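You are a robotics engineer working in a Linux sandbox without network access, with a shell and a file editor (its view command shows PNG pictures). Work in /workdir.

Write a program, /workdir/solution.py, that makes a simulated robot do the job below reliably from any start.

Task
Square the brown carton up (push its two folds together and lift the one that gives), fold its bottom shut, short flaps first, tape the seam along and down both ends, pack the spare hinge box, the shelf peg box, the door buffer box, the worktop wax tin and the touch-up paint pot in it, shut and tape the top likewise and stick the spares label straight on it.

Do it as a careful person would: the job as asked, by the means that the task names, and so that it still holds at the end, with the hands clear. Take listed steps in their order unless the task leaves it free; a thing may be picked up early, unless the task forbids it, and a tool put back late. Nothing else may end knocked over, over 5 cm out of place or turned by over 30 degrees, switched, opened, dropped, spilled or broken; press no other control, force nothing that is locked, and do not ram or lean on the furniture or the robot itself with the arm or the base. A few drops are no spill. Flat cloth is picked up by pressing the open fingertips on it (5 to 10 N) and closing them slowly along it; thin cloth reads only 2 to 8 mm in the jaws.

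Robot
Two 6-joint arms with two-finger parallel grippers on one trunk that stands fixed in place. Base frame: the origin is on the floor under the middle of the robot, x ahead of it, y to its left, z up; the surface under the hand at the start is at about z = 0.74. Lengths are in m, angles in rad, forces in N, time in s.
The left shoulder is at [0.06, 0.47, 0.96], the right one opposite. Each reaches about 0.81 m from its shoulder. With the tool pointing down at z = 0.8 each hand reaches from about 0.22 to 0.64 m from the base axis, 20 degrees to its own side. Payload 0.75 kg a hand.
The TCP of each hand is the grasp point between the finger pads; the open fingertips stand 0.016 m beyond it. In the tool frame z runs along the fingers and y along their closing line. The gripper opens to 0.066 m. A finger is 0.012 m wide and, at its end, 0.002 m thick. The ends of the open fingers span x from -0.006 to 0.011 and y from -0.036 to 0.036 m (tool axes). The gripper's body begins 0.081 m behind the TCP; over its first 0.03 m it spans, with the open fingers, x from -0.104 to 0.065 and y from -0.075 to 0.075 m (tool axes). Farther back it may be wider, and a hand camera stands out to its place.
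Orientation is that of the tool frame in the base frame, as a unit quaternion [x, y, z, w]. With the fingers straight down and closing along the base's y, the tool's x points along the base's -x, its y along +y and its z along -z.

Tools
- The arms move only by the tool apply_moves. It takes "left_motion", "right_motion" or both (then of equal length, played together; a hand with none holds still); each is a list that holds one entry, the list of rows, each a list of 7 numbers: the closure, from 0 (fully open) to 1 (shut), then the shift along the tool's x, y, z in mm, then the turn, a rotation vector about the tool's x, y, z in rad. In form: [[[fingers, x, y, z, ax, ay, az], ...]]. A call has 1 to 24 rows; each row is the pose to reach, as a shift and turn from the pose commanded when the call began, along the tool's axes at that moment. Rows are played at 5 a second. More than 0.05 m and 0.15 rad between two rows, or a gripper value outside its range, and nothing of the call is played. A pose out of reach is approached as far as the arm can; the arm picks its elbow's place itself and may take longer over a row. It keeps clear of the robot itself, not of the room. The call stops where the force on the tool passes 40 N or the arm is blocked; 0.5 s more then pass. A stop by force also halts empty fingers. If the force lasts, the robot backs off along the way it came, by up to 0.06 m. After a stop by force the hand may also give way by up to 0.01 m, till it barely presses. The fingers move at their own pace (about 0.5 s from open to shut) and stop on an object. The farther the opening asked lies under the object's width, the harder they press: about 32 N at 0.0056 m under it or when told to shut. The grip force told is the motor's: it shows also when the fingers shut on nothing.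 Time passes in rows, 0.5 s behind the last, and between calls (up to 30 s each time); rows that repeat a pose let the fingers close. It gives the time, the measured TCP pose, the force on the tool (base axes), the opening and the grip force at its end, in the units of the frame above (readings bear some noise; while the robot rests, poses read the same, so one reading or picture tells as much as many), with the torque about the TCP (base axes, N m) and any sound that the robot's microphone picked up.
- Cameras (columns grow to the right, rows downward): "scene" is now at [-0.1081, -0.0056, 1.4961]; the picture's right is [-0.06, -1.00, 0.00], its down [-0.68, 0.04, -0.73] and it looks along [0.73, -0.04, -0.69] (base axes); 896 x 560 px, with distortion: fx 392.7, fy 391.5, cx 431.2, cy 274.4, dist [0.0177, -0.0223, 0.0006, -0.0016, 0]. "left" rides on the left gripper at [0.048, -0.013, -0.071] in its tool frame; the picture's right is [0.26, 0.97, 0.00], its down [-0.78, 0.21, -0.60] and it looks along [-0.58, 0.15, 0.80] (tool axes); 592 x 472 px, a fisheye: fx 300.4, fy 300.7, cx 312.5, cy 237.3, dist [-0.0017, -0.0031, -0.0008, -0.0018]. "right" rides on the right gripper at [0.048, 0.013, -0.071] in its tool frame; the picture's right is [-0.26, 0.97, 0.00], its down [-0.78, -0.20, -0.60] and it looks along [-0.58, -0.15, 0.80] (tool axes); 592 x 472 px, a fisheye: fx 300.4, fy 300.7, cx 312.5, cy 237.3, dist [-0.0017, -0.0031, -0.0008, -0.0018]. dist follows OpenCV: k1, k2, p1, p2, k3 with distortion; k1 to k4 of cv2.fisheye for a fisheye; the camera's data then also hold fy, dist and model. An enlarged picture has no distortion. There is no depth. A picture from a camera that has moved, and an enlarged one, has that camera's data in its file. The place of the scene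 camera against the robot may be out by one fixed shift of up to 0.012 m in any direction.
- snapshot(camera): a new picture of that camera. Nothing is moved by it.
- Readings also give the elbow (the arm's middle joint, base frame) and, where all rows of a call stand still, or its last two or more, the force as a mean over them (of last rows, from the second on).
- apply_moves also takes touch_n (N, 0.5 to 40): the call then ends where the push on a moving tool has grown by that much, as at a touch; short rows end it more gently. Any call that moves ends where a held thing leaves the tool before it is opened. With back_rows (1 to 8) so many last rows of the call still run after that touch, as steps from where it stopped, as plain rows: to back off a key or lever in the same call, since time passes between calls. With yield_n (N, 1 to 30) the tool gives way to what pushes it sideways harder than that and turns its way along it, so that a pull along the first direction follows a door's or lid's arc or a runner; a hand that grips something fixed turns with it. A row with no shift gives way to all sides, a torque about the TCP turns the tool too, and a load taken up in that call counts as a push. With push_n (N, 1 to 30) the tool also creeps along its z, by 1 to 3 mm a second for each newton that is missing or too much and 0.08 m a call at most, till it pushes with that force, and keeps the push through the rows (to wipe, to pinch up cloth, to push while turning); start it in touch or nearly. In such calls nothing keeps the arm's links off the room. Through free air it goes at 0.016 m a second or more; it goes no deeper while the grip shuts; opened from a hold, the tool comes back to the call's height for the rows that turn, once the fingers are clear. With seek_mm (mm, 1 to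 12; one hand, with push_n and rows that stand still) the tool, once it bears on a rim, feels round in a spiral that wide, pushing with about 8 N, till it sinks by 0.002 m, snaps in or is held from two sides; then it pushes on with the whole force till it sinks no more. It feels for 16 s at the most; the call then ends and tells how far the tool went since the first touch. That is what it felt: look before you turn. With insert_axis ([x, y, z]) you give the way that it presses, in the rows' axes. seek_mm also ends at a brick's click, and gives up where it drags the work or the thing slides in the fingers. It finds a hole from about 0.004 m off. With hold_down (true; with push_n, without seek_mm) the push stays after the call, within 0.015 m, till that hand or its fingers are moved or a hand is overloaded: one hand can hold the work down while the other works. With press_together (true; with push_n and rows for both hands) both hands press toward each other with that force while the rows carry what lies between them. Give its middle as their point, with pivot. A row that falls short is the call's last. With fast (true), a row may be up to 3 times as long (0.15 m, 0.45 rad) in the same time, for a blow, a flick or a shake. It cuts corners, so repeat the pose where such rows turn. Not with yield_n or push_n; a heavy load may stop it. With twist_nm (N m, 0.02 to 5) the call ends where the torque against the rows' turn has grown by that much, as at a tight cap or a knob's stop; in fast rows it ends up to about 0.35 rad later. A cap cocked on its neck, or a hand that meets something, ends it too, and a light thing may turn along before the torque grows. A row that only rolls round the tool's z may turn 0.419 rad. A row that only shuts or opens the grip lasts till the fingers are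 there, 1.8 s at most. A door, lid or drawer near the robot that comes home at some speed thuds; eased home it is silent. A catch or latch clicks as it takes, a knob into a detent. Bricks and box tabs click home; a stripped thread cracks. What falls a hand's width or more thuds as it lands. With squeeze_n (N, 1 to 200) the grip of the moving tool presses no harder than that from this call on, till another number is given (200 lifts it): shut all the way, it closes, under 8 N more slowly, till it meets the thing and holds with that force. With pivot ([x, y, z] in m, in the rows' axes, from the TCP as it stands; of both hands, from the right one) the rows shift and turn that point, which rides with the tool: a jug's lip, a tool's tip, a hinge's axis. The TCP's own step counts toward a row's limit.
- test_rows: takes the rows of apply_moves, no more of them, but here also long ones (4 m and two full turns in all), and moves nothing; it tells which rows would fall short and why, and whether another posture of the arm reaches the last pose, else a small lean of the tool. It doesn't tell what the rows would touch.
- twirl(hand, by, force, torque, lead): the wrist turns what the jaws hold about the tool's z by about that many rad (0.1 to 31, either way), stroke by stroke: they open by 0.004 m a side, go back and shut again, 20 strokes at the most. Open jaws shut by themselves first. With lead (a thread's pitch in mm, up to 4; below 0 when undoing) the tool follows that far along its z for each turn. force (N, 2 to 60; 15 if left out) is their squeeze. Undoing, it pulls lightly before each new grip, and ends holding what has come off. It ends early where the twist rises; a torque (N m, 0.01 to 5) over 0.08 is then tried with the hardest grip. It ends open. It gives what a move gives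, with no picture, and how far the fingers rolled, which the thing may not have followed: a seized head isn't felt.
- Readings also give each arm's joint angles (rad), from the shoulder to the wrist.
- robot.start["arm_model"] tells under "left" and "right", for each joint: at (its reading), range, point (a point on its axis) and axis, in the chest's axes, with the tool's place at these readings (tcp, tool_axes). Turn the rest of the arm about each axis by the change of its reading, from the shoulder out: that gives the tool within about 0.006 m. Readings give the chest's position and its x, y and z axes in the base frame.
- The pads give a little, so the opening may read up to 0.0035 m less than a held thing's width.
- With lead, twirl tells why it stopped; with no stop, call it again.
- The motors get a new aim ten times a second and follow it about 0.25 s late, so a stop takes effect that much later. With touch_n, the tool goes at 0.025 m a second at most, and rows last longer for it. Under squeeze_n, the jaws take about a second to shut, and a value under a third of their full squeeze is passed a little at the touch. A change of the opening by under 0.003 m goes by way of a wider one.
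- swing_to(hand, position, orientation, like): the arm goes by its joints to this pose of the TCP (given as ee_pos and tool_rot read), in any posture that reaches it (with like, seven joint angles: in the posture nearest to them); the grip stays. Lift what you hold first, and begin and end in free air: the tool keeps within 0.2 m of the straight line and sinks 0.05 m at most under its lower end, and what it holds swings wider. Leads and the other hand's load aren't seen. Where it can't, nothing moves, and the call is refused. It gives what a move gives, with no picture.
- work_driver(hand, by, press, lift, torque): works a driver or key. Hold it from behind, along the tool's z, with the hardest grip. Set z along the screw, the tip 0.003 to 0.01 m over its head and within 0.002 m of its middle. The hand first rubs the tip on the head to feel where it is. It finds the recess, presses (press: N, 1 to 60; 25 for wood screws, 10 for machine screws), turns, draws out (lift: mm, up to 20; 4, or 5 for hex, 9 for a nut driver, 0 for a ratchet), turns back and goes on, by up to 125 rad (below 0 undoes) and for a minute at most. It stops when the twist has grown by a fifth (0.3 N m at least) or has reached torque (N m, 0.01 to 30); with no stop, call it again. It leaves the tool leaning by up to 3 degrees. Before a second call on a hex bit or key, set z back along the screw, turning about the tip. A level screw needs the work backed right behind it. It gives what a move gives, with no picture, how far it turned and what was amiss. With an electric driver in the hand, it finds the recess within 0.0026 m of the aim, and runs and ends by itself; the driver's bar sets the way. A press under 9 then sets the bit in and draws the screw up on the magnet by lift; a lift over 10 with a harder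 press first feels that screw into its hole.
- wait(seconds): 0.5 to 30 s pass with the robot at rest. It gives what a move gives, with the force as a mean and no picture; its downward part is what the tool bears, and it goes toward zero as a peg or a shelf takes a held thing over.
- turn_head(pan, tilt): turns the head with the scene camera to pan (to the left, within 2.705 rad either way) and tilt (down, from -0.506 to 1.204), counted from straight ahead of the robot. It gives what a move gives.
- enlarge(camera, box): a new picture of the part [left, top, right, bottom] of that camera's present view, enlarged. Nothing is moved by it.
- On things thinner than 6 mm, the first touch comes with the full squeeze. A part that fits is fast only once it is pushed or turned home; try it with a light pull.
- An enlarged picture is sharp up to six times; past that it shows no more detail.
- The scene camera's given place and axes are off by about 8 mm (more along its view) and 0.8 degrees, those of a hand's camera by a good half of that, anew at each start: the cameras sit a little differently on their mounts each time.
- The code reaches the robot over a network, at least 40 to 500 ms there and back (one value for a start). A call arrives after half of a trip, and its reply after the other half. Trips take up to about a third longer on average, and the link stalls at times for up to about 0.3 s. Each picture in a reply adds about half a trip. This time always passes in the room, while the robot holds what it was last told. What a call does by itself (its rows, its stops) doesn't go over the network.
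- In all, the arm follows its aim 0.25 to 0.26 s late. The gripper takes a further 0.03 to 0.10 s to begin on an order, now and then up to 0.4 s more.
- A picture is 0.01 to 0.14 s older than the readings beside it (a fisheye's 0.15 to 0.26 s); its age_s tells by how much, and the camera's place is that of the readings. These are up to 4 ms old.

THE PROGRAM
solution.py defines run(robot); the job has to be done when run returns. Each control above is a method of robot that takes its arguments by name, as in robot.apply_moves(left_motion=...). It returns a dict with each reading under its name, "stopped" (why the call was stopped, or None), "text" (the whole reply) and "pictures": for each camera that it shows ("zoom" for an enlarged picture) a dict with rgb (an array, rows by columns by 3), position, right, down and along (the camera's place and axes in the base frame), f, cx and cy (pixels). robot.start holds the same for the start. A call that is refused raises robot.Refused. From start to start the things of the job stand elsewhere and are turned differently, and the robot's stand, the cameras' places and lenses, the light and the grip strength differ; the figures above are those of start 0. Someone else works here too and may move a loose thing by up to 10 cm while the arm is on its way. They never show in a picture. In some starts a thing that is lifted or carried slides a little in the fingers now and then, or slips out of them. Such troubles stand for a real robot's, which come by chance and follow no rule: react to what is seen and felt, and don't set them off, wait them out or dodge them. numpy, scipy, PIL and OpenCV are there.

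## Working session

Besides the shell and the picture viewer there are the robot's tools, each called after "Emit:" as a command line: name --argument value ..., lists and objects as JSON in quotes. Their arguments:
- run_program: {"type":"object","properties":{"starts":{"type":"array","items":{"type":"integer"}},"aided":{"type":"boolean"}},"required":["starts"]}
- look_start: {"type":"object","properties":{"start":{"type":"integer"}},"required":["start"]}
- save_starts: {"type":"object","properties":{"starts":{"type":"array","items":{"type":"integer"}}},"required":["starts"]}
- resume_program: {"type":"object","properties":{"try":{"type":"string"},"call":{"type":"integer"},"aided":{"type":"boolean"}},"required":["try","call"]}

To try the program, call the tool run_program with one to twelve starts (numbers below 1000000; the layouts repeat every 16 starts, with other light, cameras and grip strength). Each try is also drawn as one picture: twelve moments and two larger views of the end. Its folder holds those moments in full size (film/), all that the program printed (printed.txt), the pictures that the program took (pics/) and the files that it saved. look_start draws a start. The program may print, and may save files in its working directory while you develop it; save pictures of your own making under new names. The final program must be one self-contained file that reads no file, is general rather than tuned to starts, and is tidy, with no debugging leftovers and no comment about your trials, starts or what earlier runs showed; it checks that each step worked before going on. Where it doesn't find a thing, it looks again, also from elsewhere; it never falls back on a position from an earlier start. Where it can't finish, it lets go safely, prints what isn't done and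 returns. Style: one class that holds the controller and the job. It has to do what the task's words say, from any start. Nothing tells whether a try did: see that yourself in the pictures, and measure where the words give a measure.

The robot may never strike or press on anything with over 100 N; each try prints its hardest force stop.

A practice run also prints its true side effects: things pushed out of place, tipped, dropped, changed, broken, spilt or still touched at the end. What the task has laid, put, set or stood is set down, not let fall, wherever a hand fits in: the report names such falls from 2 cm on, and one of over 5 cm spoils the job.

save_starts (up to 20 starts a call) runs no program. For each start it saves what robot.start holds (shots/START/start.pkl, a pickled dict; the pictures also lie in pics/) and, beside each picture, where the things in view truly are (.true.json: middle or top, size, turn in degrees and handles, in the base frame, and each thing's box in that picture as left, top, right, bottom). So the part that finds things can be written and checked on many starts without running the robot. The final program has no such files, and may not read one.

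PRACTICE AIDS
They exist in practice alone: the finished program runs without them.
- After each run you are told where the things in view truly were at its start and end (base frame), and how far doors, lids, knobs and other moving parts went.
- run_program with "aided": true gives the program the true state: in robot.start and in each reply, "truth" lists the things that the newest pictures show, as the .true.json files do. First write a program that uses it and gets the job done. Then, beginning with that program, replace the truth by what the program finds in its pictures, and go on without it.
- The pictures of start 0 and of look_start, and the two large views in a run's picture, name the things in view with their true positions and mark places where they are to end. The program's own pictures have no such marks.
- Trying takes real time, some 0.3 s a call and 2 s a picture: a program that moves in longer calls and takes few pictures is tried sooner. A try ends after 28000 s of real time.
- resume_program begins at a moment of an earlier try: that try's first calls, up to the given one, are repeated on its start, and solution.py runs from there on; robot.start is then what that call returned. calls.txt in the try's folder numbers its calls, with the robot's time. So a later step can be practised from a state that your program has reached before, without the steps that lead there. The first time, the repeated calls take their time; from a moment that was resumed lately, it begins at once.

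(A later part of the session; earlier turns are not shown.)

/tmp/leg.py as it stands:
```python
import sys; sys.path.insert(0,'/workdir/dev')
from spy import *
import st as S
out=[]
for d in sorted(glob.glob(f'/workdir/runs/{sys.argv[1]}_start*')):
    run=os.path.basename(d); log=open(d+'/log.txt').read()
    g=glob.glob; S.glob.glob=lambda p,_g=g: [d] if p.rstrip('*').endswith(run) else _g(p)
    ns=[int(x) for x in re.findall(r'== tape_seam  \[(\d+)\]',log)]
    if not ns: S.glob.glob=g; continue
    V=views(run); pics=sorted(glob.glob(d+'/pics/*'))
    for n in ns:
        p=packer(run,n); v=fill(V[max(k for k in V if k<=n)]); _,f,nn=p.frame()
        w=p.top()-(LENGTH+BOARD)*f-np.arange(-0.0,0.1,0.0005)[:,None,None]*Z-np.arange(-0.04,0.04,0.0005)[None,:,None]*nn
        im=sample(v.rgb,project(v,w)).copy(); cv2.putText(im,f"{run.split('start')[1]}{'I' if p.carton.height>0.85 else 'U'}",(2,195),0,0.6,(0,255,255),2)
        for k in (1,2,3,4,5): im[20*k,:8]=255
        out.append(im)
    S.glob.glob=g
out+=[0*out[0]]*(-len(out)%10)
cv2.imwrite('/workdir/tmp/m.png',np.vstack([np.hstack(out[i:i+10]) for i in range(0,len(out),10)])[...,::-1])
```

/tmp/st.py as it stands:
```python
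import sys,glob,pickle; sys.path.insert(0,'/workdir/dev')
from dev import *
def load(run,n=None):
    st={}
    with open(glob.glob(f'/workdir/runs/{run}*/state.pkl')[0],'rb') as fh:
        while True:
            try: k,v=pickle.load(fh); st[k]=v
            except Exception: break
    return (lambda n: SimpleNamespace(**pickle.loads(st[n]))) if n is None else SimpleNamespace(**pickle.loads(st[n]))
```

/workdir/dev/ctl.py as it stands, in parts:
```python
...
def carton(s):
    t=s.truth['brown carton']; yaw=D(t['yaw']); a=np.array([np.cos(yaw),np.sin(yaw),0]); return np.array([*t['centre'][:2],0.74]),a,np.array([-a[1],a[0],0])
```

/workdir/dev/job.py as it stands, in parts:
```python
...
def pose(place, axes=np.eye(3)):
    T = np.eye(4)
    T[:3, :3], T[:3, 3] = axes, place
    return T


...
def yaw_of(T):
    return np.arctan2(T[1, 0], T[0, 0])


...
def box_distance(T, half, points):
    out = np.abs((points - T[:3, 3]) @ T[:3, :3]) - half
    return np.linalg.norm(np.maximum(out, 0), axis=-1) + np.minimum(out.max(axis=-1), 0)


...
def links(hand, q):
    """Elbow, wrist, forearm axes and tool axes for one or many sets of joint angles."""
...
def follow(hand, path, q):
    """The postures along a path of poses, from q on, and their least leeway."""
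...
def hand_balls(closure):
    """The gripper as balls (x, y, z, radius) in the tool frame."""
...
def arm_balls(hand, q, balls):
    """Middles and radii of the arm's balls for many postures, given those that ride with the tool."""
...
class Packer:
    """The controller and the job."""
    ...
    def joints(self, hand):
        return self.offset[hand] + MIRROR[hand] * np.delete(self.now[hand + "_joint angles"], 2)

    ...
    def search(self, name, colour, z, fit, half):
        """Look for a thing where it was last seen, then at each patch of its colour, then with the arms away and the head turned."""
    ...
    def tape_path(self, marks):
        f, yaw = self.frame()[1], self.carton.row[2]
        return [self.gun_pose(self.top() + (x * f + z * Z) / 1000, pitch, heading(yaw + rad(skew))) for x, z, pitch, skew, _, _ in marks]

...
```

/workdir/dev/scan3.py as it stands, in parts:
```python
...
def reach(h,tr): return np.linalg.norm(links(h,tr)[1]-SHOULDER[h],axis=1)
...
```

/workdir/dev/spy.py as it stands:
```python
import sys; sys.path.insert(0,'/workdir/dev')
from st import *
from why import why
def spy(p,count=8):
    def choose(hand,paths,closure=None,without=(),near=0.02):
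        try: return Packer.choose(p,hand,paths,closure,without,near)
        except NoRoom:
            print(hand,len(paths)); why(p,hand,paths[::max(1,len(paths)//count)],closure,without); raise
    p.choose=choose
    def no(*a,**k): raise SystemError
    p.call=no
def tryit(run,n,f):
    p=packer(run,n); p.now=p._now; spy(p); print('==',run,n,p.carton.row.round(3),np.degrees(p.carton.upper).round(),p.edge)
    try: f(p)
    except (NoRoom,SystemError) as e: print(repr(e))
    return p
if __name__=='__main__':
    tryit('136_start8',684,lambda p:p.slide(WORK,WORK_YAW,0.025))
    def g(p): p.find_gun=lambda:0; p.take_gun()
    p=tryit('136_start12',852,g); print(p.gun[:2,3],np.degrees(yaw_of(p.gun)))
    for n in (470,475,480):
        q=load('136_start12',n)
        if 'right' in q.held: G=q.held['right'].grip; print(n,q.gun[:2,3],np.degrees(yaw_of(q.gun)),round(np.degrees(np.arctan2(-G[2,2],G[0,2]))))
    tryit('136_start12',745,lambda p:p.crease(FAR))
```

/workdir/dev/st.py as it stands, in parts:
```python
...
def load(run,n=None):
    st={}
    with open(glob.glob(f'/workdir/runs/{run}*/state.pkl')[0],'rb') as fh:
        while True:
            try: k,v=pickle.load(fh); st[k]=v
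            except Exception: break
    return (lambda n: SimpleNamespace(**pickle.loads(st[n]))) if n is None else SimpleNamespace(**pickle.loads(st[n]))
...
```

```bash
cd /workdir; cat dev/rd.py dev/why.py; OMP_NUM_THREADS=1 python3 /tmp/leg.py '140'
```

```text
import sys; sys.path.insert(0,'/workdir/dev')
from st import *
# rd.py run a b : readings per call
L=load(sys.argv[1].replace('s','_start'))
for n in range(int(sys.argv[2]),int(sys.argv[3])+1):
    p=Packer.__new__(Packer); p.__dict__.update(vars(L(n))); p.now=p._now; o=f'{n}'
    for h in HANDS:
        if np.linalg.norm(p.aim[h][:3,3]-PARKS[h])>0.02: o+=f" {h[0]}{(put(p.at(h),TIP*Z)*1000).round().astype(int).tolist()}e{(p.lag(h)*1000).round().astype(int).tolist()}F{np.round(p.now[h+'_ft_force']).astype(int).tolist()}P{p.push[h].round().astype(int).tolist()}".replace(', ',',')
    print(o,*re.findall(r"heard:.*",p.now['text']))
import sys; sys.path.insert(0,'/workdir/dev')
from st import *
def why(p,hand,paths,closure,without):
    names=['table']+[n for n in p.things if n not in without]+['other']
    for pa in paths:
        room,tr=best_track(hand,pa)
        c=None if tr is None else p.clearances(hand,tr,closure,('table',*without)).min(axis=0)
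        print('# room',round(room,2),None if tr is None else (len(tr),{n:round(float(v),3) for n,v in zip(names,c) if v<0.012}))
if __name__=='__main__':
  for run,n in (('136_start5',260),('136_start11',239),('136_start7',221)):
    p=packer(run,n); print(run,p.carton.row[:2],np.degrees(p.carton.row[2:]),'gun',p.gun[:2,3],np.degrees(yaw_of(p.gun)),p.edge)
    why(p,'right',p.pressing_paths(p.frame()[0],p.carton.row[2],rad(2)),1,("carton",*HANDS))
```

```bash
cd /workdir; ls -la tmp/m.png; ls runs/140_start32 | head; sed -n '836,845p' runs/140_start32/calls.txt | cut -c1-400
```

```text
-rw-r--r-- 1 agent agent 565801 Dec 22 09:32 tmp/m.png
calls.txt
film
film.png
log.txt
o0100.jpg
o0133.jpg
o0193.jpg
o0197.jpg
o0204.jpg
o0208.jpg
836 1761.3 s enlarge
837 1763.9 s apply_moves
838 1764.0 s enlarge
839 1766.0 s apply_moves
840 1766.2 s enlarge
841 1767.8 s apply_moves
842 1768.7 s apply_moves
843 1769.6 s apply_moves
844 1770.4 s apply_moves
845 1771.7 s apply_moves
```

View /workdir/tmp/m.png

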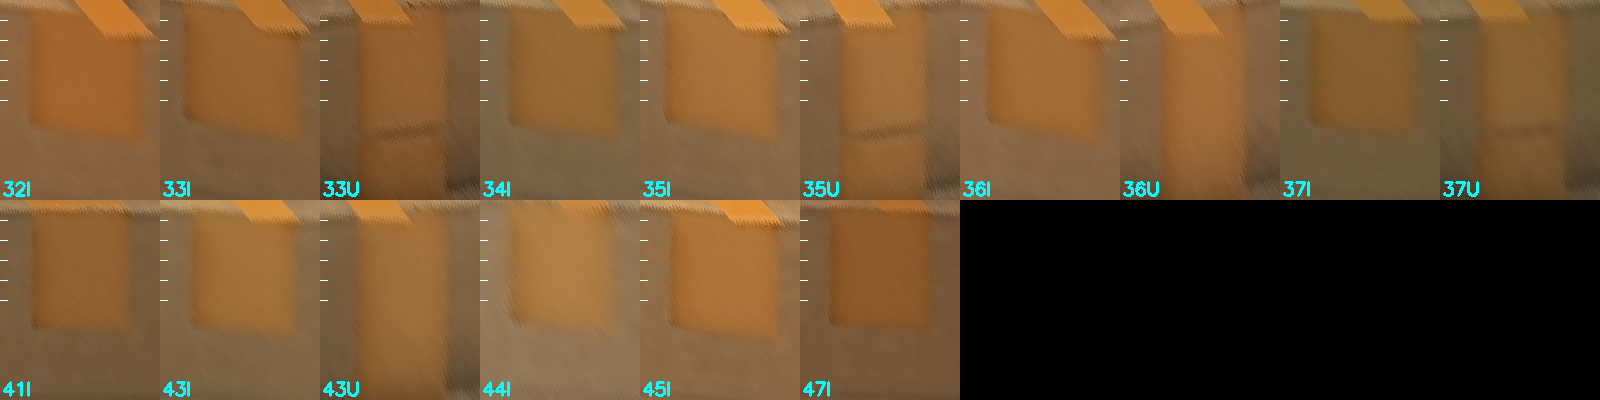

